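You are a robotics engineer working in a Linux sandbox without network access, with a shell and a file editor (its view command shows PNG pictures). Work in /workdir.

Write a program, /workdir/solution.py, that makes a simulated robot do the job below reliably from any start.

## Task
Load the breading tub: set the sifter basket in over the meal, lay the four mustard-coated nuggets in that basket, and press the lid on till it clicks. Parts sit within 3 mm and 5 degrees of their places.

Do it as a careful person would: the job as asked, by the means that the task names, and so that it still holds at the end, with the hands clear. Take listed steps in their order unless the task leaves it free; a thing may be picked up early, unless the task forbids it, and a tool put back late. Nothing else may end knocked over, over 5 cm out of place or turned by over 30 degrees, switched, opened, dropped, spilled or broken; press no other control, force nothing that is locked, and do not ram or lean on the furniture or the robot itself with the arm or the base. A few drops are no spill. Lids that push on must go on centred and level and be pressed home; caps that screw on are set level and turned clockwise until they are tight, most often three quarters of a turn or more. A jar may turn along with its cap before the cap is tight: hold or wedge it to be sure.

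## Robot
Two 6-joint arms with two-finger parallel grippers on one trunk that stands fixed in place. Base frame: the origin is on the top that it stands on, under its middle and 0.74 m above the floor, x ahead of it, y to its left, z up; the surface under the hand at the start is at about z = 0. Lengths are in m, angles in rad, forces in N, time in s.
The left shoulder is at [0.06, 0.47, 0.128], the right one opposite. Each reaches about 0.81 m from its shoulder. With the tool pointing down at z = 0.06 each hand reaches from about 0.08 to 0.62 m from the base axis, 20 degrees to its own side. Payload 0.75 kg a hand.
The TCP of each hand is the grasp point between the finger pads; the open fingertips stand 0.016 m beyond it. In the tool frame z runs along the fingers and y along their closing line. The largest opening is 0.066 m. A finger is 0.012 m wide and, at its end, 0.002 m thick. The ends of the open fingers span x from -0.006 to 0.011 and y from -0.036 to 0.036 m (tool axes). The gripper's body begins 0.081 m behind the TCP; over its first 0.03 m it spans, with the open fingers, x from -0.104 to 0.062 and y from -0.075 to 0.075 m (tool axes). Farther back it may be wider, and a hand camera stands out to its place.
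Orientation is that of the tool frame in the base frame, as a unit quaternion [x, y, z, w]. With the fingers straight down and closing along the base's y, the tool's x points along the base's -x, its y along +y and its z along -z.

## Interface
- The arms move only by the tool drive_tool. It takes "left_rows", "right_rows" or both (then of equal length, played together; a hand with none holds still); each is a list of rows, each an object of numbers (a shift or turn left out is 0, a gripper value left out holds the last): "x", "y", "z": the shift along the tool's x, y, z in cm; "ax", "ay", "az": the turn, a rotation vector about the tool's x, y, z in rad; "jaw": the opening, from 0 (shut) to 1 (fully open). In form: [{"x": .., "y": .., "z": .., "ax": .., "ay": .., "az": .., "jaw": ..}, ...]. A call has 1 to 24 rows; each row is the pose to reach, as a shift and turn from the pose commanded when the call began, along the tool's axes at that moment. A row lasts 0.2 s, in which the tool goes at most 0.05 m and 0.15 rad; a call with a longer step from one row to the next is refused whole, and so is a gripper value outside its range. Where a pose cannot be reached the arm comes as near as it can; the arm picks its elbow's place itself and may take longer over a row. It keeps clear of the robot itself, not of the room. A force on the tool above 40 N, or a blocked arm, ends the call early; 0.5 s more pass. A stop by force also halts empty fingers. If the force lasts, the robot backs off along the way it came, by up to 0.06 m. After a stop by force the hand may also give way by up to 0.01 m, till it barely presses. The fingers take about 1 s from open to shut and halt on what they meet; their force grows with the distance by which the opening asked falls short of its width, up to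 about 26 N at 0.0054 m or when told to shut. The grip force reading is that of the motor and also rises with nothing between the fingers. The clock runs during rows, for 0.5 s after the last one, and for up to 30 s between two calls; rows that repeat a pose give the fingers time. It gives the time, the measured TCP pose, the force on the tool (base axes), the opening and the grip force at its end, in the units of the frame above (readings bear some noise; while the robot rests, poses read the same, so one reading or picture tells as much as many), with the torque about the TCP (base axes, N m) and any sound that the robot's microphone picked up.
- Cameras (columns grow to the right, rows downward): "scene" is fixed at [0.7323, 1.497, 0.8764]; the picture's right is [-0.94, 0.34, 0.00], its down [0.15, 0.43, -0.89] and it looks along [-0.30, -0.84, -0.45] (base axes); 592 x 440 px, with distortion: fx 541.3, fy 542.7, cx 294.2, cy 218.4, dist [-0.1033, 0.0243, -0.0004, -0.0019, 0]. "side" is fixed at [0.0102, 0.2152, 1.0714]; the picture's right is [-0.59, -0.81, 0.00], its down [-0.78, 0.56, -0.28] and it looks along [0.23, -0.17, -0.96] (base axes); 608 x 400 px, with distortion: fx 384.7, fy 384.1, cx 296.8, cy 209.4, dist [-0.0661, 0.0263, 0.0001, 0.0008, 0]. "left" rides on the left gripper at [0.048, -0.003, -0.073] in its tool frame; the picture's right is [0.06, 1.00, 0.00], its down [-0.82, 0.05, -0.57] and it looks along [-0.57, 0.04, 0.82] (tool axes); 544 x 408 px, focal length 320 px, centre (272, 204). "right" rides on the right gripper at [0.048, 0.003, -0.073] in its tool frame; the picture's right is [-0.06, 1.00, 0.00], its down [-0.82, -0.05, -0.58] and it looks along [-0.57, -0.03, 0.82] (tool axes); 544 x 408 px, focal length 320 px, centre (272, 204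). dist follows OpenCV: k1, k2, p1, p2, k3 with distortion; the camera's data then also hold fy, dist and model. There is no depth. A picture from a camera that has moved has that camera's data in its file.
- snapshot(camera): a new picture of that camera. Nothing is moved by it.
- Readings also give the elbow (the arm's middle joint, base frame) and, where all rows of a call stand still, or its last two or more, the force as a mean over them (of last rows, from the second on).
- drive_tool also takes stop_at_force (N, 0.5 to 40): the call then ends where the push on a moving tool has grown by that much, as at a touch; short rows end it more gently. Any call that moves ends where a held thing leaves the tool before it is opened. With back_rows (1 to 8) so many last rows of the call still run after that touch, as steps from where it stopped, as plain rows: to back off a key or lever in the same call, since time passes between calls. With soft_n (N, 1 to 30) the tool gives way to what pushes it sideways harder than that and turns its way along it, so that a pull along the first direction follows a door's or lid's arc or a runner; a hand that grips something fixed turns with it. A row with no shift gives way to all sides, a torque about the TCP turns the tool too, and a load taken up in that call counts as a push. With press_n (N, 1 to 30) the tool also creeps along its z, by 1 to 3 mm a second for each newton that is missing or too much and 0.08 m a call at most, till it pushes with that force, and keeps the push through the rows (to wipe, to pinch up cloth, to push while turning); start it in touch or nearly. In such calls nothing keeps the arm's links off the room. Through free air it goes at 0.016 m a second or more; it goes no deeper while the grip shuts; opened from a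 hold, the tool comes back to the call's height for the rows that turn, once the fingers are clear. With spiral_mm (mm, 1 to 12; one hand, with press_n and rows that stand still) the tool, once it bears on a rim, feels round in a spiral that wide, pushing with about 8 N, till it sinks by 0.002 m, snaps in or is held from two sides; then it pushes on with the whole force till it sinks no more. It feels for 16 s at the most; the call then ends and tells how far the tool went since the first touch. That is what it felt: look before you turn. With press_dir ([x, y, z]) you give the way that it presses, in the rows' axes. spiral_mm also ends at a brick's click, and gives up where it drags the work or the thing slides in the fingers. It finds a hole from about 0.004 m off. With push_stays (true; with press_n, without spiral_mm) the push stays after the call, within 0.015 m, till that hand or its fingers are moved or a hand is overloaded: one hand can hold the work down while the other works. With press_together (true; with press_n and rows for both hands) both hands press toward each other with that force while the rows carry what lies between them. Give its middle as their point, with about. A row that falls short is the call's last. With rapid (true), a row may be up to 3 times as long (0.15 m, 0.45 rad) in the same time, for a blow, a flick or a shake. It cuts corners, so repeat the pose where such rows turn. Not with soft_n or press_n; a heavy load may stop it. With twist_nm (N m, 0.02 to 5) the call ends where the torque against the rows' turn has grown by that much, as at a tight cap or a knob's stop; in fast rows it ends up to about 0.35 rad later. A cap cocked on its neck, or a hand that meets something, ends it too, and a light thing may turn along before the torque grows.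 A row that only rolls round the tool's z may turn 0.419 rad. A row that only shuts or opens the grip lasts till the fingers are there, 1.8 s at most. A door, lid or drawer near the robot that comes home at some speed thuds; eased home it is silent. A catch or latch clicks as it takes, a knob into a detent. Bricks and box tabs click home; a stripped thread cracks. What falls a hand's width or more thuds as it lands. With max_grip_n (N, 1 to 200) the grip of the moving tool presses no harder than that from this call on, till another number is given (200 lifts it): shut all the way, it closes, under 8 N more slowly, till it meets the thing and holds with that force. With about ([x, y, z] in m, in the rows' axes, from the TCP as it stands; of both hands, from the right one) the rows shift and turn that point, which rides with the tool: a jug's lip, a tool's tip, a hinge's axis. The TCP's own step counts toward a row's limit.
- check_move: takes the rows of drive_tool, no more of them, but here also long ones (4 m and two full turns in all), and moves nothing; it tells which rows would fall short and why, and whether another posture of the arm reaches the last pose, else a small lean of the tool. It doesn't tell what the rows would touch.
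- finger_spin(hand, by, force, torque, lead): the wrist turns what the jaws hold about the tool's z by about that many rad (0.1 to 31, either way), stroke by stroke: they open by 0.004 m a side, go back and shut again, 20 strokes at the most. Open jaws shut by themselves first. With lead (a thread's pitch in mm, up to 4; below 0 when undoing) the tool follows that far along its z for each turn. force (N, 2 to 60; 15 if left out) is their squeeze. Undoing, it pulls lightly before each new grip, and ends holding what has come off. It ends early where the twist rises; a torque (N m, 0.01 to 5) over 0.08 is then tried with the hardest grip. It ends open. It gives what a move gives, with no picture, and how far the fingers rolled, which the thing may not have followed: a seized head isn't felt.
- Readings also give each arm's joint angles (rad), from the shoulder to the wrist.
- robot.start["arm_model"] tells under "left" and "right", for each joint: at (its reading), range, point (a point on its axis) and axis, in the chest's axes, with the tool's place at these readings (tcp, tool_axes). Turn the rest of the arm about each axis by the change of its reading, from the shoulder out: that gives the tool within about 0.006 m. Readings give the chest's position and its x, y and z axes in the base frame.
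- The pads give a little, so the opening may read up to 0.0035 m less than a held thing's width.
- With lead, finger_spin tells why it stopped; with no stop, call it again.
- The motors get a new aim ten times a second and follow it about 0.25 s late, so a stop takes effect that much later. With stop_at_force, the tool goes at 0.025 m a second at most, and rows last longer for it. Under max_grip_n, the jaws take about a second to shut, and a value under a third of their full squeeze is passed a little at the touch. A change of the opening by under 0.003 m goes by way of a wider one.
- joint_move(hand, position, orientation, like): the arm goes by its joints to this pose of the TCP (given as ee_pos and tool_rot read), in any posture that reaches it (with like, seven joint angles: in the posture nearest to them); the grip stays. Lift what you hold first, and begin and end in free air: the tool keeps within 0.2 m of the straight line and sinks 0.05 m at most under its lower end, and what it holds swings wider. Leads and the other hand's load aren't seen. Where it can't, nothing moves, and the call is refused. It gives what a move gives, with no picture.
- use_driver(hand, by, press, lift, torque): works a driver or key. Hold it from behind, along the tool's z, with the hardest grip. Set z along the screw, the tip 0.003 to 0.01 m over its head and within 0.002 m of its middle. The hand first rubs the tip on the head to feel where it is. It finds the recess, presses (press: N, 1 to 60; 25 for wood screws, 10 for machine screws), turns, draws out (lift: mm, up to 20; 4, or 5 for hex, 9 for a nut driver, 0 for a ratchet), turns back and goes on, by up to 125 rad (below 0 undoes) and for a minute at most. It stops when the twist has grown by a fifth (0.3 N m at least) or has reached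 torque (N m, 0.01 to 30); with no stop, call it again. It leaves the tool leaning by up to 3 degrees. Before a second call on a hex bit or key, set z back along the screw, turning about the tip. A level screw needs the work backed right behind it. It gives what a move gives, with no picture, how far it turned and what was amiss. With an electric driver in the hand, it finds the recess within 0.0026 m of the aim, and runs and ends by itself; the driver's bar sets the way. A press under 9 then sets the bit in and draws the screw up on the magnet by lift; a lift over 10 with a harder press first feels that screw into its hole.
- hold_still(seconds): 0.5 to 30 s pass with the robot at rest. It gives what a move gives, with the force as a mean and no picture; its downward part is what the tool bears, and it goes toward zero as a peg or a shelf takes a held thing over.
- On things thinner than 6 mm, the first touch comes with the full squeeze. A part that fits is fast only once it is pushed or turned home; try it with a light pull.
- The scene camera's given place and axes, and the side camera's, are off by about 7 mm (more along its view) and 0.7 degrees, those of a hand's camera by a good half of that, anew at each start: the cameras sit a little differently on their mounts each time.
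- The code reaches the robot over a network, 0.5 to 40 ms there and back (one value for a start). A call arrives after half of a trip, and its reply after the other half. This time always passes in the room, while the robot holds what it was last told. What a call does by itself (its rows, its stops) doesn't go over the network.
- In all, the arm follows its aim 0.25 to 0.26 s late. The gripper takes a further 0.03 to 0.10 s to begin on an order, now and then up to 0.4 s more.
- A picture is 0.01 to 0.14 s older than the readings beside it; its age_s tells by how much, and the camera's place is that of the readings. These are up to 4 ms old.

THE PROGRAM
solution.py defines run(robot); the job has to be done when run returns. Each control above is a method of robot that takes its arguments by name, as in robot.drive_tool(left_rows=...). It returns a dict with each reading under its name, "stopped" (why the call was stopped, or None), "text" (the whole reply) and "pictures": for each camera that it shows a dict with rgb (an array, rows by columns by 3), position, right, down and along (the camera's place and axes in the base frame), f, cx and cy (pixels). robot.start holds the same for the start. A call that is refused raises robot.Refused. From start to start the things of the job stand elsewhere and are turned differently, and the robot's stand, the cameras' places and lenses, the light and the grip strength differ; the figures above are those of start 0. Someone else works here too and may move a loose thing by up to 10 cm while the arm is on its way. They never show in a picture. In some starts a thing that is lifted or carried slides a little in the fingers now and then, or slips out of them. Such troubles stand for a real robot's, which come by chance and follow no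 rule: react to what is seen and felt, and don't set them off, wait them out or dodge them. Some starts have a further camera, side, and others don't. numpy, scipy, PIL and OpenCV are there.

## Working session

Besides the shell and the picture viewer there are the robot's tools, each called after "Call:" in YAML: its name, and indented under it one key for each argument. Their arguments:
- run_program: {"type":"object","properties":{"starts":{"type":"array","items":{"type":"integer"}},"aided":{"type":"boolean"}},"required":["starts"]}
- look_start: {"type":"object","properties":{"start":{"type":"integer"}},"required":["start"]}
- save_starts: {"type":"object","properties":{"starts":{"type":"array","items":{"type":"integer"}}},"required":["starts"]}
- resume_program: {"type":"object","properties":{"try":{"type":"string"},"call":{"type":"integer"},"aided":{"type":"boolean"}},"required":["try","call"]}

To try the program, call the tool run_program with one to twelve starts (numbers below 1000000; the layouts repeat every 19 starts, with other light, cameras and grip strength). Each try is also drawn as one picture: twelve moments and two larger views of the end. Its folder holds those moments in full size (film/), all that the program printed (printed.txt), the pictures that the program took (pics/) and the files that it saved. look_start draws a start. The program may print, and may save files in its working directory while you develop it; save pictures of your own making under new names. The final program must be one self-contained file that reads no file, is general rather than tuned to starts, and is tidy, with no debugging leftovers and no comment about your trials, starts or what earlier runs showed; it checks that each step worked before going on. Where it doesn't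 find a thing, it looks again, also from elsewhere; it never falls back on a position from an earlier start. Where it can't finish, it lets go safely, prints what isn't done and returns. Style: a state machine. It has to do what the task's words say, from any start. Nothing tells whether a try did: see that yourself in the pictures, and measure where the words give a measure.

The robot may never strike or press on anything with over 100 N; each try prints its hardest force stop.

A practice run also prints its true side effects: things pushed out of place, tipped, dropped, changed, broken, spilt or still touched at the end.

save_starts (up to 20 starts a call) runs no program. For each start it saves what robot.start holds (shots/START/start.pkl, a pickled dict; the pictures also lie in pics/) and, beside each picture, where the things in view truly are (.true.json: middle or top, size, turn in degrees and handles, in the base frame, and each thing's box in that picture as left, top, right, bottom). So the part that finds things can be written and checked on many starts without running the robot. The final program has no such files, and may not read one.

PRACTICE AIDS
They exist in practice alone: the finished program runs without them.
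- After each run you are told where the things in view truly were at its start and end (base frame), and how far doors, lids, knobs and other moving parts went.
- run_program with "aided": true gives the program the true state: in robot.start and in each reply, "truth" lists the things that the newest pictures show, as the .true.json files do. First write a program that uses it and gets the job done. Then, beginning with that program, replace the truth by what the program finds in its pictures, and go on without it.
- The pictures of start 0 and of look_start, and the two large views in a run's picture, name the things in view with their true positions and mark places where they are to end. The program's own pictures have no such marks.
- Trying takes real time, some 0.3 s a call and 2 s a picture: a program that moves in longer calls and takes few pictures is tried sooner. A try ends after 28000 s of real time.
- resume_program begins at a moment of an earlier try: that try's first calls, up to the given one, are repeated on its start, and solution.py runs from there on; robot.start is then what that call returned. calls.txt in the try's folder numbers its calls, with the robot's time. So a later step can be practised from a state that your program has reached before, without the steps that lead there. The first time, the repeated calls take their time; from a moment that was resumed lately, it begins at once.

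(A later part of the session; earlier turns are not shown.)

```bash
cd /workdir && ./mk.sh && wc solution.py && md5sum solution.py && cat src/00_head.py src/10_geom.py src/30_vision.py | head -520
```

```text
 1762 10319 87264 solution.py
7a1a06b8f3239770ecbcf1b72e08dfcc  solution.py
"""Load the breading tub: basket in, four nuggets in the basket, lid pressed on.

The arms' readings are some millimetres and degrees off, so all fine work is measured in the
hand cameras, relative to the fingers or to the tub. One hand carries a round part while the
other hand's camera watches it go in.

The job is a state machine. ASSESS looks into the tub, which checks the step before, and picks
the next one from what it sees there. A step that goes wrong leads to RECOVER and a fresh look.
"""
import copy
import itertools
import re
from collections import Counter
from dataclasses import dataclass, field
from enum import Enum, auto

import cv2
import numpy as np
from scipy import ndimage, signal
from scipy.spatial.transform import Rotation

UP = np.array([0.0, 0.0, 1.0])


class Setback(Exception):
    """A step went wrong in a way that calls for a fresh look and another try."""


# ---------------------------------------------------------------- geometry

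def turn(vector):
    return Rotation.from_rotvec(vector).as_matrix()


def turn_vector(matrix):
    return Rotation.from_matrix(matrix).as_rotvec()


def norm(vector):
    return float(np.linalg.norm(vector))


def unit(vector):
    return np.asarray(vector, float) / max(norm(vector), 1e-12)


def wrap(angle):
    return (angle + np.pi) % (2 * np.pi) - np.pi


def level(angle):
    """The horizontal unit vector with this compass angle."""
    return np.array([np.cos(angle), np.sin(angle), 0.0])


def bearing(vector):
    return float(np.arctan2(vector[1], vector[0]))


def at_height(point, z):
    return np.array([point[0], point[1], z])


def apart(a, b):
    """Horizontal distance."""
    return norm(np.asarray(a)[:2] - np.asarray(b)[:2])


def radius_from(points, centre):
    return np.hypot(points[..., 0] - centre[0], points[..., 1] - centre[1])


def angle_between(a, b):
    return float(np.arctan2(norm(np.cross(a, b)), np.dot(a, b)))


def aligning(a, b):
    """The least rotation that takes direction a to direction b."""
    return turn(unit(np.cross(a, b)) * angle_between(a, b))


def tool_frame(heading, lean=(0.0, 0.0)):
    """Tool axes with the camera looking toward heading; lean swings the fingers that way (rad)."""
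    return turn([lean[1], -lean[0], 0.0]) @ turn(UP * heading) @ np.diag([-1.0, 1.0, -1.0])


def heading_and_lean(frame):
    swing = aligning(-UP, frame[:, 2])
    vector = turn_vector(swing)
    return bearing(-(swing.T @ frame)[:, 0]), np.array([-vector[1], vector[0]])


# ---------------------------------------------------------------- pictures

TIP_CORNERS = np.array([[0.0075, -1, 0.0155], [-0.0022, -1, 0.0155],
                        [0.0075, 1, 0.0155], [-0.0022, 1, 0.0155]])  # y in half openings


def disc(radius):
    return cv2.getStructuringElement(cv2.MORPH_ELLIPSE, (2 * radius + 1,) * 2)


class Picture:
    """A hand camera's picture, placed where the arm's readings say that it was taken."""

    def __init__(self, shot, mount=np.zeros(3)):
        self.rgb = np.ascontiguousarray(shot["rgb"])
        self.axes = Rotation.from_matrix([shot["right"], shot["down"], shot["along"]]).as_matrix()
        self.eye = shot["position"] + mount @ self.axes
        self.focal, self.middle = shot["f"], np.array([shot["cx"], shot["cy"]]) - 0.5
        red, green, blue = np.log(self.rgb.astype(np.float32) + 12).transpose(2, 0, 1)
        light = (red + green + blue) / 3
        self.maps = {"light": light, "white": np.minimum(red, blue), "red": red - green,
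                     "grey": blue - red, "pink": red - 1.5 * green + 0.5 * blue + 0.25 * light}
        yellow = ((green - blue > 0.62) & (red > green - 0.05) & (red - green < 0.6)).astype(np.uint8)
        dark = cv2.GaussianBlur(self.rgb, (0, 0), 0.7).max(2) < 62
        self.dark = cv2.morphologyEx(dark.astype(np.uint8), cv2.MORPH_OPEN, np.ones((5, 5)))
        labels, _ = ndimage.label(self.dark)
        border = np.r_[labels[150:, 0], labels[150:, -1], labels[-1]]
        robot = np.isin(labels, border[border > 0]).astype(np.uint8)
        self.open = np.pad(1 - cv2.dilate(robot, disc(3))[3:-3, 3:-3], 3)
        mustard = cv2.morphologyEx(cv2.morphologyEx(yellow, cv2.MORPH_OPEN, disc(2)), cv2.MORPH_CLOSE, disc(7))
        self.clear = self.open & ~cv2.dilate(mustard, disc(4))

    def seen_from(self, origin, frame):
        """The same picture, placed in other axes."""
        picture = copy.copy(self)
        picture.eye, picture.axes = (self.eye - origin) @ frame, self.axes @ frame
        return picture

    def project(self, points):
        seen = (points - self.eye) @ self.axes.T
        return seen[..., :2] / np.maximum(seen[..., 2:], 1e-3) * self.focal + self.middle

    def slopes(self, points, normals):
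        """Pixels by which each point's image moves along its normal for a shift of the point."""
        seen = (points - self.eye) @ self.axes.T
        depth = -(normals * seen[:, :2]).sum(1) / seen[:, 2]
        return np.c_[normals, depth] * (self.focal / seen[:, 2:]) @ self.axes

    def on_plane(self, pixels, z):
        rays = np.insert((np.asarray(pixels, float) - self.middle) / self.focal, 2, 1.0, axis=-1) @ self.axes
        return self.eye + rays * (z - self.eye[2]) / np.minimum(rays[..., 2:], -1e-3)

    @staticmethod
    def sample(image, pixels):
        flat = np.clip(pixels, -9, 9999).astype(np.float32).reshape(len(pixels), -1, 2)
        values = cv2.remap(image, flat, None, cv2.INTER_LINEAR, borderMode=cv2.BORDER_REPLICATE)
        return values.reshape(pixels.shape[:-1] + image.shape[2:])

    def shows(self, pixels, mustard=False):
        return self.sample(self.open if mustard else self.clear, pixels) > 0

    def hide(self, points):
        """Leave out of round fits what lies behind the hull of these points."""
        cv2.fillConvexPoly(self.clear, cv2.convexHull(np.int32(self.project(points))), 0)

    def between_fingers(self):
        """The tints in the patch that a held nugget covers."""
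        return cv2.GaussianBlur(self.maps["grey"], (0, 0), 2)[120:200, 244:300].ravel()

    def plan_view(self, centre, half, cell):
        """A level grid round centre: its points and their pixels."""
        steps = np.arange(-half, half + cell / 2, cell)
        grid = centre + np.stack([*np.meshgrid(steps, steps), np.zeros((len(steps),) * 2)], -1)
        return grid, self.project(grid)


def camera_offset(picture, tcp, frame, opening):
    """How far the camera sits off its given place, from the corners of the open fingertips."""
    labels, _ = ndimage.label(picture.dark)
    seen = []
    for sign, patch in ((1, labels[200:260, :120]), (-1, labels[200:260, -120:])):
        if not patch.any():
            return None
        rows, columns = np.nonzero(labels[:215] == np.bincount(patch[patch > 0]).argmax())
        if not len(rows):
            return None
        for score in (0.6 * sign * columns - rows, sign * columns + 0.1 * rows):
            seen.append([columns[score.argmax()], rows[score.argmax()]])
    corners = tcp + TIP_CORNERS * [1, opening / 2, 1] @ frame.T
    shift = np.zeros(3)
    for _ in range(4):
        miss = (seen - picture.project(corners + shift)).ravel()
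        slopes = picture.slopes(np.repeat(corners + shift, 2, 0), np.tile(np.eye(2), (4, 1)))
        shift += np.linalg.lstsq(slopes, miss, rcond=None)[0]
    return -picture.axes @ shift if np.abs(miss).max() < 5 and norm(shift) < 0.02 else None


# ---------------------------------------------------------------- round parts

@dataclass(frozen=True)
class Ring:
    """A circular edge of a part: the named map falls (sign 1) or rises on the way outward."""
    radius: float
    height: float
    map: str
    sign: int = 1
    span: tuple = (-99.0, 99.0)  # outward slopes of the line of sight at which it is an edge
    fine: bool = False  # used only once the fit is close, or where the others hardly show
    under: tuple = ()  # radius and height of an opening that it is seen through


@dataclass(frozen=True)
class Shape:
    """A round part: its edges and its measures."""
    name: str
    rings: tuple
    radius: float
    height: float
    grip_height: float = 0.0
    knob: float = 0.0  # the knob's diameter
    seat: float = 0.0  # height of its foot in the loaded tub
    sure: float = 0.72  # a score that only a right fit reaches


@dataclass
class Pose:
    """A round part: the middle of its foot and its axis; score is the share of edges found."""
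    foot: np.ndarray
    axis: np.ndarray = field(default_factory=UP.copy)
    score: float = 0.0
    count: int = 0

    def up(self, height):
        return self.foot + height * self.axis

    @property
    def frame(self):
        return aligning(UP, self.axis)

    @property
    def tilt(self):
        return angle_between(self.axis, UP)


FINE_REACHES = (5, 3.5, 2.5, 2, 1.5)  # pixels searched across the edges, round by round
FAR, NEAR = (-99.0, 0.0), (0.0, 99.0)
RIM_Z, RIM_INNER, RIM_OUTER = 0.092, 0.0875, 0.0905
RIM = (Ring(0.0905, RIM_Z, "grey", 1, FAR), Ring(0.0875, 0.0917, "grey", -1, NEAR),
       Ring(0.0876, 0.0915, "grey", -1, (-0.9, 0.0), fine=True))
FOOT = Ring(0.0764, 0.0025, "grey", 1, (0.4, 99.0))
MEAL = Ring(0.0756, 0.0224, "pink", under=(0.0775, 0.037))
TUB = Shape("tub", (MEAL, *RIM, FOOT), RIM_OUTER, RIM_Z)
GRID = tuple(Ring(0.02876 + 0.00938 * i + edge, 0.0039, "white", sign, fine=True, under=(0.0775, 0.028))
             for i in range(5) for edge, sign in ((0.0, 1), (0.0046, -1)))
BASKET_RIM = (Ring(0.0821, 0.0279, "white", 1, FAR), Ring(0.0781, 0.0276, "white", -1))
BASKET = Shape("basket", (*BASKET_RIM, Ring(0.0821, 0.0015, "white", 1, NEAR), *GRID),
               0.0825, 0.048, grip_height=0.042, knob=0.023, seat=0.038)
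LID = Shape("lid", (Ring(0.0948, 0.012, "red", 1, FAR), Ring(0.0946, -0.0015, "red", 1, NEAR),
                    Ring(0.0949, 0.0098, "light", 1, (0.25, 99.0), fine=True)),
            0.0975, 0.04, grip_height=0.033, knob=0.032, seat=0.085, sure=0.92)


def ring_edges(picture, pose, ring, reach):
    """Search across a ring. Returns its points in the part's axes, their normals in the picture,
    the edge pixels, and which of them are real edges."""
    angles = np.linspace(0, 2 * np.pi, 120 if ring.radius > 0.072 else 45, endpoint=False)
    outward = np.c_[np.cos(angles), np.sin(angles), 0 * angles]
    local = outward * ring.radius + UP * ring.height
    swing = pose.frame
    to_eye = (picture.eye - pose.foot) @ swing - local
    slope = (to_eye * outward).sum(1) / np.maximum(to_eye[:, 2], 0.01)
    keep = (ring.span[0] < slope) & (slope <= ring.span[1])
    if ring.under:
        passing = local + to_eye * (ring.under[1] - ring.height) / np.maximum(to_eye[:, 2:], 1e-4)
        keep &= np.hypot(passing[:, 0], passing[:, 1]) < ring.under[0]
    tangents = np.cross(UP, outward)
    points = pose.foot + local @ swing.T
    pixels = picture.project(points)
    keep &= picture.shows(pixels) & ((points - picture.eye) @ picture.axes[2] > 0.02)
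    if not keep.any():
        return np.zeros((0, 3)), np.zeros((0, 2)), np.zeros((0, 2)), np.zeros(0, bool)
    local, points, pixels = local[keep], points[keep], pixels[keep]
    along = picture.project(points + 1e-4 * tangents[keep] @ swing.T) - pixels
    along /= np.linalg.norm(along, axis=1, keepdims=True)
    normals = along[:, ::-1] * [1, -1]
    normals *= np.sign((picture.slopes(points, normals) * (outward[keep] @ swing.T)).sum(1))[:, None]
    steps = np.arange(-reach - 1, reach + 1.1, 0.5)
    comb = (pixels[:, None, None] + steps[:, None, None] * normals[:, None, None]
            + np.arange(-2, 3)[:, None] * along[:, None, None])
    profile = picture.sample(picture.maps[ring.map], comb).mean(2)
    fall = ndimage.gaussian_filter1d(ring.sign * (profile[:, :-2] - profile[:, 2:]), 1.0, axis=1)
    best = fall[:, 1:-1].argmax(1) + 1
    before, peak, after = (fall[np.arange(len(best)), best + i] for i in (-1, 0, 1))
    offset = steps[best + 1] + 0.25 * (before - after) / np.minimum(before - 2 * peak + after, -1e-6)
    real = (peak >= before) & (peak >= after) & (peak > 0.012)
    return local, normals, pixels + offset[:, None] * normals, real


def fit_rings(picture, rings, guess, reaches, slack=(0.1, 0.03, 0.15)):
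    """Fit a round part to its edges; slack is how far it may lie from guess: aside, up, tilted."""
    pose = Pose(guess.foot.copy(), guess.axis.copy())
    stiffness = 1 / np.array(slack)[[0, 0, 1, 2, 2]] ** 2
    for reach in reaches:
        found = [ring_edges(picture, pose, ring, reach) for ring in rings if not ring.fine]
        if reach <= 2.5 or reach <= 5 and sum(len(points) for points, *_ in found) < 40:
            found += [ring_edges(picture, pose, ring, reach) for ring in rings if ring.fine]
        local, normals, edges, real = (np.concatenate(part) for part in zip(*found))
        if real.sum() < 15:
            return Pose(pose.foot, pose.axis)
        for scale in np.maximum(reach / np.array([2, 3, 4, 6, 8]), 0.35):
            arms = local @ pose.frame.T
            miss = ((edges - picture.project(pose.foot + arms)) * normals).sum(1)
            slopes = picture.slopes(pose.foot + arms, normals)
            jacobian = np.c_[slopes, np.cross(arms, slopes)[:, :2]]
            weights = real / (1 + (miss / scale) ** 2) ** 1.5
            back = np.r_[guess.foot - pose.foot, np.cross(pose.axis, guess.axis)[:2]]
            step = np.linalg.solve(jacobian.T * weights @ jacobian + np.diag(stiffness),
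                                   jacobian.T @ (weights * miss) + stiffness * back)
            pose.foot, pose.axis = pose.foot + step[:3], turn([*step[3:], 0]) @ pose.axis
    pose.count = int((real & (np.abs(miss) < 0.9)).sum())
    pose.score = pose.count / len(real)
    return pose


def centre_votes(picture, name, centre, half, cell, order, profile):
    """Peaks (vote, point) near centre of how well the edges of a map, seen from above, point to there.

    Order 1 asks for a rise toward the point, order 4 for rings and spokes round it; profile weighs
    the edges by their distance."""
    grid, pixels = picture.plan_view(centre, half + 0.11, cell)
    shown = ndimage.binary_erosion(picture.shows(pixels), iterations=2)
    rows, columns = np.gradient(cv2.GaussianBlur(picture.sample(picture.maps[name], pixels), (0, 0), 1.0))
    size = np.hypot(rows, columns)
    edges = np.exp(1j * order * np.arctan2(rows, columns)) * shown * size / (size + 0.012 * order)
    x, y = np.meshgrid(*[np.arange(-int(0.108 / cell), int(0.108 / cell) + 1) * cell] * 2)
    kernel = profile(np.hypot(x, y)) * np.exp(-1j * order * np.arctan2(y, x))
    votes = signal.fftconvolve(edges, kernel / np.abs(kernel).sum(), "same").real
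    votes[radius_from(grid, centre) > half] = 0
    peaks = (votes == ndimage.maximum_filter(votes, int(0.033 / cell))) & (votes > 0.06 / order)
    return list(zip(votes[peaks], grid[peaks]))


def strongest(peaks, count):
    return [point for _, point in sorted(peaks, key=lambda peak: -peak[0])[:count]]


def looks_like(picture, shape, pose):
    """Whether the colour inside the fitted outline suits the part."""
    points = pose.up(shape.rings[0].height) + np.array(
        [level(a) * r for a in np.linspace(0, 6.2, 40) for r in (0.03, 0.045, 0.055, 0.065)]) @ pose.frame.T
    pixels = picture.project(points)
    pixels = pixels[picture.shows(pixels)]
    if len(pixels) < 20:
        return False
    colours = np.log(picture.sample(picture.rgb, pixels) + 12.0)
    if shape is BASKET:
        brightest = colours[np.argsort(-colours[:, 2])[:len(colours) // 5]]
        return np.ptp(np.median(brightest, 0)) < 0.3 and colours[:, 2].std() > 0.1
    redness, yellowness = -np.diff(colours).T
    if shape is LID:
        return np.percentile(redness, 85) > 0.6
    return -0.03 < np.median(redness) < 0.5 and np.median(yellowness) < 0.4


def bell(radius, width):
    return lambda r: np.exp(-((r - radius) / width) ** 2)


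def seen_at(picture, near, point, height):
    """The pose that has point this high on its axis. A rise from near is put down to the camera's tilt."""
    ahead = at_height(point - picture.eye, 0.0)
    slope = (point - near.up(height))[2] * ahead / (ahead @ ahead + 0.08**2)
    axis = unit(near.axis - slope)
    return Pose(point - height * axis, axis)


def ring_guesses(picture, near, half, height, profile):
    """Rough poses of the basket from white rings at a height on it, sought at several distances."""
    peaks = []
    for rise in np.arange(-4, 5) * 0.007:
        peaks += centre_votes(picture, "white", near.up(height + rise), half, 0.0014, 1, profile)
    return [seen_at(picture, near, point, height) for point in strongest(peaks, 5)]


def basket_guesses(picture, near, half):
    """Rough poses of the basket: from its grid's rings, from where that grid points to, from its white rim."""
    floor, rim = GRID[0].height, BASKET.rings[0].height
    yield from ring_guesses(picture, near, half, floor,
                            lambda r: sum(ring.sign * bell(ring.radius, 0.0015)(r) for ring in GRID))
    peaks = centre_votes(picture, "white", near.up(floor), half, 0.001, 4, lambda r: 1.0 * (abs(r - 0.045) < 0.025))
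    for point, rise in itertools.product(strongest(peaks, 2), (0, -10, 10, -20, 20, -32, 32)):
        guess = seen_at(picture, near, picture.on_plane(picture.project(point), point[2] + rise / 1000), floor)
        yield fit_rings(picture, BASKET_RIM, guess, (11, 8, 5), (0.03, 0.015, 0.04))
        yield guess
    for guess in ring_guesses(picture, near, half, rim, lambda r: bell(0.083, 0.002)(r) - bell(0.078, 0.002)(r)):
        yield fit_rings(picture, BASKET_RIM, guess, (11, 8, 5), (0.03, 0.015, 0.04))


def disc_guesses(picture, shape, near, half):
    """Rough fits of a part that shows as a disc of its own colour."""
    ring, peaks = shape.rings[0], []
    for rise in (0.0, 0.014, -0.014, 0.028, -0.028):
        peaks += centre_votes(picture, ring.map, near.up(ring.height + rise), half, 0.003, 1, bell(ring.radius, 0.005))
    for point in [near.up(ring.height)] + strongest(peaks, 6):
        guess = seen_at(picture, near, point, ring.height)
        for reaches in ((8, 6), (20, 14, 10)):
            pose = fit_rings(picture, shape.rings, guess, reaches, (0.1, 0.015, 0.03))
            yield fit_rings(picture, shape.rings, pose, (7, 5), (0.1, 0.03, 0.05))


def find_round(picture, shape, near, half=0.05):
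    """The best fit of a shape within half of a pose, or None."""
    best = None
    guesses = (basket_guesses(picture, near, half + 0.02) if shape is BASKET
               else disc_guesses(picture, shape, near, half + 0.02))
    for guess in itertools.chain([near], guesses):
        pose = fit_rings(picture, shape.rings, guess, FINE_REACHES)
        if (pose.score > 0.55 and pose.count > 40 and pose.tilt < 0.6 and -0.04 < pose.foot[2] < 0.2
                and looks_like(picture, shape, pose) and (best is None or pose.count > best.count)):
            best = pose
            if best.score > shape.sure:
                break
    return best


def follow_round(picture, shape, expected):
    """The pose of a part that may hardly show but is expected within a few millimetres, or None."""
    fits = [fit_rings(picture, shape.rings, Pose(expected.foot + offset, expected.axis), (9, *FINE_REACHES),
                      (0.003, 0.0003, 0.003)) for offset in (0.0, *(0.003 * level(a) for a in range(6)))]
    best = max(fits, key=lambda pose: pose.count)
    return best if best.score > 0.36 and best.count > 30 else None


def tub_round(picture, part, seat):
    """The tub's pose from its rim and foot, given a part that sits in it."""
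    guess = Pose(part.up(-seat), part.axis)
    tub = fit_rings(picture, (*RIM, FOOT), guess, (6, 4, 2.5, 2, 1.5), (0.01, 0.002, 0.01))
    return tub if tub.score > 0.4 and tub.count > 40 else None
```

```bash
cd /workdir && cat src/35_food.py src/40_plan.py; sed -n 308,327p src/50_job.py; python -m pyflakes solution.py 2>&1 | head; awk 'length>120' solution.py | wc -l; grep -n -i "truth\|open(\|pickle\|debug\|trial\|start [0-9]" solution.py
```

```text
# ---------------------------------------------------------------- nuggets and their dish

@dataclass(frozen=True)
class Outline:
    """A flat thing seen from above: a tapered superellipse at a height over its foot."""
    half_length: float
    half_width: float
    power: float
    taper: float
    height: float

    def points(self, count=60, grow=0.0):
        angles = np.linspace(0, 2 * np.pi, count, endpoint=False)
        circle = np.array([np.cos(angles), np.sin(angles)])
        x, y = circle / np.linalg.norm(circle, self.power, axis=0)
        return np.c_[x * (self.half_length + grow), y * (self.half_width * (1 - self.taper * x) + grow), 0 * x]

    def stencil(self, heading, cell, grow):
        size = int((np.hypot(self.half_length, self.half_width) + 0.008) / cell)
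        corners = (self.points(grow=grow) @ turn(UP * heading).T)[:, :2] / cell + size
        blank = np.zeros((2 * size + 1,) * 2, np.uint8)
        return cv2.fillPoly(blank, [np.int32(corners * 16)], 255, cv2.LINE_AA, 4).astype(np.float32)

    def band(self, heading, cell, inner, outer):
        """Weights that sum to one over a band along the outline."""
        weights = self.stencil(heading, cell, outer) - self.stencil(heading, cell, inner)
        return weights / weights.sum()


@dataclass
class Spot:
    """Where a flat thing lies, and how well its outline matched."""
    foot: np.ndarray
    heading: float
    score: float


NUGGET = Outline(0.0287, 0.0163, 3.4, 0.22, 0.0105)
DISH = Outline(0.1025, 0.1025, 10.0, 0.0, 0.028)


def best_spots(grid, responses, headings, threshold, spacing):
    """The peaks of a stack of responses, one for each heading, best first."""
    best = responses.max(0)
    peaks = np.argwhere((best == ndimage.maximum_filter(best, spacing)) & (best > threshold))
    spots = [Spot(grid[r, c], headings[responses[:, r, c].argmax()], best[r, c]) for r, c in peaks]
    return sorted(spots, key=lambda spot: -spot.score)


def nugget_cues(colours, shown, cell):
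    """From a plan view: where mustard coat shows, and the light and shade that flat smears lack.

    Nuggets hold less blue than the table. The smears in the dish hold none, but hardly show in red."""
    red, green, blue = colours.transpose(2, 0, 1)
    blueness = blue / (green + 1)
    blueness /= np.median(np.r_[blueness[shown & (blueness > 0.6) & (blueness < 0.85)], 0.72])
    warm = shown & (red > 1.05 * green) & (red < 1.9 * green) & (green > 35)
    coat = warm * np.interp(blueness, [0.12, 0.26, 0.6, 0.95], [0, 1, 1, 0])
    glare = cv2.morphologyEx(np.uint8(colours.min(2) > 215), cv2.MORPH_OPEN, disc(2))
    valid = np.float32(shown & (cv2.dilate(glare, disc(2)) == 0))
    layers = np.dstack([np.log(red + 8), np.minimum(blueness, 1.1), valid]) * valid[..., None]
    blurred = cv2.GaussianBlur(layers, (0, 0), 0.006 / cell)
    shade, tint, _ = ((layers - blurred / (blurred[..., 2:] + 1e-4)) * valid[..., None]).transpose(2, 0, 1)
    fringe = (cv2.dilate(np.uint8(warm & (blueness < 0.15)), disc(int(0.005 / cell))) > 0) & (np.abs(tint) > 0.15)
    stain = np.median(np.r_[shade[fringe] / tint[fringe], [-0.04] * 50])
    return np.float32(coat), np.float32(np.clip((shade - stain * tint) / 0.1, -1, 1))


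def find_nuggets(picture, centre, half, heading=None, smears=True):
    """The nuggets within half of centre, which lies on what they rest on; best match first."""
    cell, turns = (0.001, 72) if half < 0.15 else (0.0015, 24)
    headings = np.linspace(-np.pi, np.pi, turns, endpoint=False)
    if heading is not None:
        headings = heading + np.linspace(-0.12, 0.12, 5)
    grid, pixels = picture.plan_view(centre + NUGGET.height * UP, half + 0.04, cell)
    colours = picture.sample(cv2.GaussianBlur(picture.rgb, (0, 0), 0.7).astype(np.float32), pixels)
    coat, relief = nugget_cues(colours, picture.shows(pixels, True), cell)
    core = disc(int(0.0135 / cell))
    likely = (cv2.filter2D(coat, -1, core / core.sum()) > 0.35) & (np.abs(grid - centre)[..., :2].max(-1) < half)
    if smears:
        cue, edge = relief + 0.6 * coat, -0.001
    else:
        cue, edge = 1.4 * cv2.morphologyEx(coat, cv2.MORPH_CLOSE, disc(2)), 0.001
    kernels = [NUGGET.band(turned, cell, -0.014, edge - 0.001) - NUGGET.band(turned, cell, edge, edge + 0.0035)
               for turned in headings]
    responses = np.array([likely * cv2.filter2D(cue, -1, kernel) for kernel in kernels])
    spots = []
    for spot in best_spots(grid - NUGGET.height * UP, responses, headings, 0.55, int(0.04 / cell)):
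        if all(apart(spot.foot, other.foot) > 0.028 for other in spots):
            spots.append(spot)
    return spots


def dish_matches(picture, centre, half, headings, focus=None):
    """How well the dark line of the glass dish's rim shows, for each heading and each place round centre."""
    cell = 0.0015
    grid, pixels = picture.plan_view(at_height(centre, DISH.height), half + 0.125, cell)
    shade = picture.sample(cv2.GaussianBlur(np.log(picture.rgb[..., 0] + np.float32(8)), (0, 0), 0.6), pixels)
    line = np.minimum(cv2.morphologyEx(shade, cv2.MORPH_BLACKHAT, disc(3)) / 0.2, 1)
    line *= ndimage.binary_erosion(picture.shows(pixels), iterations=2)
    if focus is not None:
        line *= np.interp(radius_from(grid, focus), [0.06, 0.12], [2.5, 1])
    kernels = [2 * DISH.band(turned, cell, -0.0025, 0.0025) - 2 * DISH.band(turned, cell, -0.008, 0.008)
               for turned in headings]
    responses = np.array([cv2.filter2D(line, -1, kernel, borderType=cv2.BORDER_CONSTANT) for kernel in kernels])
    return grid - DISH.height * UP, responses


def find_dish(picture, centre, half):
    """The dish in a picture that shows most of its rim, or None."""
    headings = np.arange(-0.78, 0.78, 0.03)
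    spots = best_spots(*dish_matches(picture, centre, half, headings), headings, 0.3, 9)
    return spots[0] if spots else None


def refit_dish(picture, dish, focus):
    """The known dish in this picture, which may show little of it, fitted best near focus."""
    turns = np.arange(-4, 5) * 0.02
    grid, responses = dish_matches(picture, dish.foot, 0.025, dish.heading + turns, focus)
    responses -= 150 * radius_from(grid, dish.foot) ** 2 + 5 * turns[:, None, None] ** 2
    return best_spots(grid, responses, dish.heading + turns, -1.0, 9)[0]


# ---------------------------------------------------------------- room for the hand

PAD_X, TIP_Z = 0.0027, 0.0165  # the middle of the pads and their ends, in the tool's axes
CAMERA = np.array([0.048, 0.0, -0.073])
BODY = np.array([[x, y, -0.075] for x in (-0.036, 0.036) for y in (-0.08, -0.04, 0.0, 0.04, 0.08)]
                + [[x, y, z] for x, z in ((0.068, -0.075), (-0.07, -0.075), (-0.11, -0.075), (-0.136, -0.11),
                                          (-0.136, -0.16), (-0.04, -0.2), (0.04, -0.2)) for y in (-0.03, 0.03)])
BASKET_FLOOR, BASKET_SIDE, BASKET_INNER, POST = 0.004, 0.028, 0.0785, 0.0115


def leaning(heading, lean):
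    """Tool axes with the fingers swung toward heading by lean."""
    return tool_frame(heading, lean * level(heading)[:2])


def vantage(target, distance, slant, heading, ahead):
    """The tool's pose that shows target from slant off the vertical, ahead (rad) of the fingers."""
    frame = leaning(heading, slant - ahead)
    return target - distance * (np.sin(slant) * level(heading) - np.cos(slant) * UP) - frame @ CAMERA, frame


def hand_points(opening):
    """Points on the outside of the hand, in the tool's axes; the first ten are its fingertips."""
    return np.array([[PAD_X + across * (0.005 + 0.21 * rise),
                      side * (opening / 2 + outer * min(0.002 + 0.36 * rise, 0.026)), TIP_Z - rise]
                     for rise in (0, 0.006, 0.012, 0.018, 0.024, 0.032, 0.04, 0.05, 0.065, 0.08)
                     for side in (1, -1) for across, outer in ((1, 0), (1, 1), (0, 1), (-1, 1), (-1, 0))]
                    + BODY.tolist())


def off_cylinder(points, centre, radius, top):
    return np.maximum(radius_from(points, centre) - radius, points[..., 2] - top)


def off_box(points, spot, half_length, half_width, corner):
    """How far points lie outside a rounded rectangle, seen from above."""
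    beyond = np.abs((points - spot.foot) @ turn(UP * spot.heading))[..., :2] - [half_length, half_width] + corner
    return np.linalg.norm(np.maximum(beyond, 0), axis=-1) + np.minimum(beyond.max(-1), 0) - corner


def off_nugget(points, nugget):
    return np.maximum(off_box(points, nugget, 0.029, 0.017, 0.012), points[..., 2] - nugget.foot[2] - 0.021)


def beyond_rim(points, dish):
    return off_box(points, dish, DISH.half_length, DISH.half_width, 0.024)


def off_dish(points, dish, target):
    """Distance from the dish's flared wall, for points that have to stay on the target's side of it.

    Outside, its corners are given the room of sharp ones."""
    below = DISH.height - points[..., 2]
    if beyond_rim(target, dish) < 0:
        return np.maximum(-beyond_rim(points, dish) - 0.003 - 0.45 * below, -below)
    return np.maximum(off_box(points, dish, DISH.half_length, DISH.half_width, 0.0) - 0.004, -below)


def off_basket(points, foot, wall, nuggets):
    """Distance of points in a basket from its post and side, from its nuggets and from the tub's wall."""
    heights = points[..., 2]
    return np.min([off_cylinder(points, foot, POST, foot[2] + BASKET.height),
                   np.maximum(BASKET_INNER - radius_from(points, foot), heights - foot[2] - BASKET_SIDE),
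                   np.maximum(RIM_INNER - radius_from(points, wall), heights - wall[2] - RIM_Z),
                   *(off_nugget(points, nugget) + 0.002 for nugget in nuggets)], axis=0)


def outline(nugget):
    return nugget.foot + NUGGET.height * UP + NUGGET.points(40) @ turn(UP * nugget.heading).T


def overhang(nugget):
    """How far a nugget in the basket reaches over its side or into its post: then it leans there."""
    radii = radius_from(outline(nugget), np.zeros(3))
    return max(radii.max() - BASKET_INNER, POST - radii.min())


def off_robot(points, arm):
    """Distance from the arm's own base and from the mast."""
    posts = ((arm.shoulder, 0.11, 0.085), (arm.shoulder, 0.078, 0.115), (np.zeros(3), 0.06, 2.0))
    return np.min([off_cylinder(points, *post) for post in posts], axis=0)


def off_far_side(points, target):
    """The far side of the table isn't mapped, so the hand keeps from reaching low there, but at its target."""
    limit = np.maximum(0.45, target[0] + 0.04 - np.maximum(np.abs(points[..., 1] - target[1]) - 0.075, 0))
    return np.maximum(limit + 0.6 * points[..., 2] - points[..., 0], points[..., 2] - 0.275)


def tightness(clearance, wanted):
    """The cost of having less clearance than wanted."""
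    return (np.maximum(wanted - clearance, 0) / 0.003) ** 2


@dataclass
class Reach:
    """A planned pose of a hand."""
    cost: float
    position: np.ndarray
    frame: np.ndarray
    opening: float
    clearance: float

    def back(self, distance):
        return self.position - distance * self.frame[:, 2]

    def resembles(self, other):
        return apart(self.position, other.position) < 0.03 and abs(self.frame[:, 1] @ other.frame[:, 1]) > 0.93


def nugget_grasps(arm, nugget, room):
    """Ways to take a nugget across or end to end, cheapest first; room gives the clearance of points.

    Its ends are low, so end to end both fingertips have to be near the ground."""
    ways = []
    across = itertools.product((0, 2), (0, 0.2, -0.2, 0.4, -0.4), (0.066, 0.056, 0.048, 0.042))
    for quarter, twist, opening in [*across, (1, 0, 0.066), (3, 0, 0.066)]:
        heading = nugget.heading + quarter * np.pi / 2 + twist
        if quarter % 2:
            width, tips, slides, rolls, extra = 0.056, 0.002, [0.0], [0.0, 0.04, -0.04], 4.5
        else:
            width, tips, slides, rolls, extra = 0.03, 0.004, [-0.003, -0.01, 0.004], [0.0, 0.12, -0.12], 0.0
        play = (opening - width - 0.012 * abs(twist)) / 2
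        hand = hand_points(opening) - [PAD_X, 0, 0]
        for pitch, roll in itertools.product(np.arange(-4, 5) * 0.17, rolls):
            frame = tool_frame(heading, (pitch * level(heading) + roll * level(heading + np.pi / 2))[:2])
            points = hand @ frame.T
            lift = (tips - NUGGET.height - points[:10, 2].min()) / frame[2, 2]
            middles = nugget.foot + NUGGET.height * UP + np.outer(slides, level(nugget.heading)) + lift * frame[:, 2]
            for slide, middle, clearance in zip(slides, middles, room(middles[:, None] + points).min(1)):
                tight = tightness(clearance, 0.009) + 3 * tightness(clearance, 0.0055) + tightness(play, 0.011) / 2
                awkward = ((pitch / 0.4) ** 2 + (roll / 0.11) ** 2 + (twist / 0.25) ** 2
                           + ((slide + 0.003) / 0.008) ** 2 + (wrap(heading - arm.azimuth(middle)) / 2.2) ** 2)
                cost = tight + awkward + extra + 10 * (OPENING - opening)
                ways.append(Reach(cost, middle - PAD_X * frame[:, 0], frame, opening, clearance))
    return sorted(ways, key=lambda way: way.cost)


def fan(lengths):
    """Level shifts of these lengths in all directions."""
    return np.array([level(angle) * length for angle in np.arange(36) * np.pi / 18 for length in lengths])


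def scraping(points, shifts, room):
    """The cost of each shift for bringing points close to things on the way."""
    wanted = np.minimum(room(points), 0.005)
    return sum(4 * tightness(room(points + share * shifts[:, None]), wanted).max(1) for share in (0.25, 0.5, 0.75, 1))


def roomier_shifts(nugget, hand, room):
    """Shifts along the table that make room to take a nugget across, best first; the hand's points go along."""
    shifts, grasps = fan(np.geomspace(0.015, 0.1, 10)), []
    for heading, pitch in itertools.product(nugget.heading + np.array([0, np.pi]), (0.0, 0.3, -0.3)):
        across = nugget.foot + 0.022 * UP + hand_points(0.06) @ leaning(heading, pitch).T
        grasps.append(tightness(room(across + shifts[:, None]).min(1), 0.014) + (pitch / 0.35) ** 2)
    costs = np.min(grasps, axis=0) + np.linalg.norm(shifts, axis=1) / 0.018
    return shifts[np.argsort(costs + scraping(np.r_[outline(nugget), hand], shifts, room))]


def freeing_shifts(nugget, hand, room):
    """Shifts that draw a held nugget from under an overhanging wall, best first; none if it lies free."""
    shifts, edge = fan((0.006, 0.01, 0.015, 0.02)), outline(nugget)
    costs = (tightness(room(edge + shifts[:, None]).min(1), 0.003) + np.linalg.norm(shifts, axis=1) / 0.008
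             + scraping(np.r_[edge, hand], shifts, room))
    return shifts[np.argsort(costs)[:(costs < tightness(room(edge).min(), 0.003)).sum()]]


def free_quarters(nuggets, first):
    """Bearings of the basket's empty quarters; the nuggets in it set how the quarters lie."""
    taken = np.array([bearing(nugget.foot) for nugget in nuggets])
    quarters = (np.angle(np.exp(4j * taken).sum()) / 4 if nuggets else first) + np.arange(4) * np.pi / 2
    gaps = np.array([np.abs(wrap(taken - quarter)).min(initial=np.pi) for quarter in quarters])
    return quarters[gaps >= min(0.7, gaps.max())]


def nugget_places(held, opening, outward, quarters, headings, nuggets, wall):
    """Ways to lay the held nugget in the basket, cheapest first, from the middle of the basket's foot.

    held is the nugget's middle and axes in the tool's axes, outward the bearing away from the arm's
    shoulder and wall the middle of the tub's foot."""
    middle, axes = held
    body = np.r_[NUGGET.points(20), NUGGET.points(10, -0.007) - NUGGET.height * UP] @ axes.T
    points = np.r_[body, hand_points(opening) - middle]
    spots = [(quarter, offset, level(quarter + offset) * radius) for quarter in quarters
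             for offset in (0, 0.15, -0.15) for radius in np.arange(0.041, 0.053, 0.0015)]
    quarter, offset, middles = map(np.array, zip(*spots))
    ways = []
    for heading, upright, lean in itertools.product(headings, (0, 0.6), (0, 0.12, 0.24, 0.36, 0.5)):
        frame = turn(UP * heading) @ axes.T
        frame = turn(upright * turn_vector(aligning(frame[:, 2], -UP))) @ frame
        frame = turn(-lean * level(outward + np.pi / 2)) @ frame
        turned = points @ frame.T
        middles[:, 2] = BASKET_FLOOR + 0.004 - turned[:40, 2].min()
        cloud = middles[:, None] + turned
        clearance = off_basket(cloud, np.zeros(3), wall, nuggets).min(1)
        stray = np.abs(wrap(np.arctan2(cloud[:, :20, 1], cloud[:, :20, 0]) - quarter[:, None])).max(1)
        costs = (tightness(clearance, 0.009) + (offset / 0.15) ** 2 + (np.maximum(stray - 0.7, 0) / 0.1) ** 2
                 + (angle_between(frame @ axes[:, 2], UP) / 0.22) ** 2
                 + (wrap(heading_and_lean(frame)[0] - outward) / 2.2) ** 2)
        ways += [Reach(costs[i], middles[i] - frame @ middle, frame, opening, clearance[i])
                 for i in np.argsort(costs)[:40]]
    return sorted(ways, key=lambda way: way.cost)


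def overlook(place, rise):
    """A point this far over a place in the basket, drawn back till the basket's middle is in the camera's view."""
    above = place.position + rise * UP
    eye, sight = above + place.frame @ CAMERA, place.frame @ [-0.2, 0.0, 1.0]
    ahead = level(heading_and_lean(place.frame)[0])
    return above - max((eye - sight * eye[2] / sight[2]) @ ahead, 0.0) * ahead
                raise Setback(f"the {shape.name} isn't where it was")
            self.parts[shape], knob = pose, pose.up(shape.grip_height)
            sightings.append(knob)
            arm.move(knob - distance * frame[:, 2], frame, speed=0.1)
        knob = knob + np.clip(sightings[1] - sightings[0], -0.008, 0.008)
        arm.move(knob - 0.025 * frame[:, 2], frame, speed=0.06, jaw=shape.knob + 0.028, within=0.0025)
        if arm.lower(knob, frame) > 0.008:
            raise Setback(f"the fingers met the {shape.name}'s knob")
        arm.grip(0, max_grip_n=200)
        if abs(arm.width - shape.knob) > 0.004:
            raise Setback(f"the fingers missed the {shape.name}'s knob")
        self.load = Load(arm, shape, -shape.grip_height * frame.T @ pose.axis, frame.T @ pose.frame, arm.width, knob)
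        if shape not in self.inside:
            del self.parts[shape]

    def take_basket(self):
        self.take_round(BASKET)
        return State.SET_BASKET

    def take_lid(self):
python3.13: No module named pyflakes
0
```

```bash
cd /workdir && cp solution.py tmp/solution_047.py && rm -rf tmp/src_047 && cp -r src tmp/src_047 && ls runs | sed 's/.*start//' | sort -n | uniq | tr '\n' ' '
```

```text
0 4 6 14 19 21 22 25 29 33 35 36 39 40 41 43 45 47 50 51 53 55 56 57 58 60 61 63 65 67 68 70 71 72 73 77 79 81 82 83 84 85 86 87 88 89 90 92 93 98 100 101 102 103 104 108 110 114 115 116 117 120 121 127 131 132 134 136 138 145 146 147 148 149 165 1900 1901 1902 1903 1904 1905 1906 1907 1908 1909 1910 1911 1912 1913 1914 1915 1916 1917 1918 2014 2015 2016 2017 2018 2019 2020 2021 2022 2023 
```

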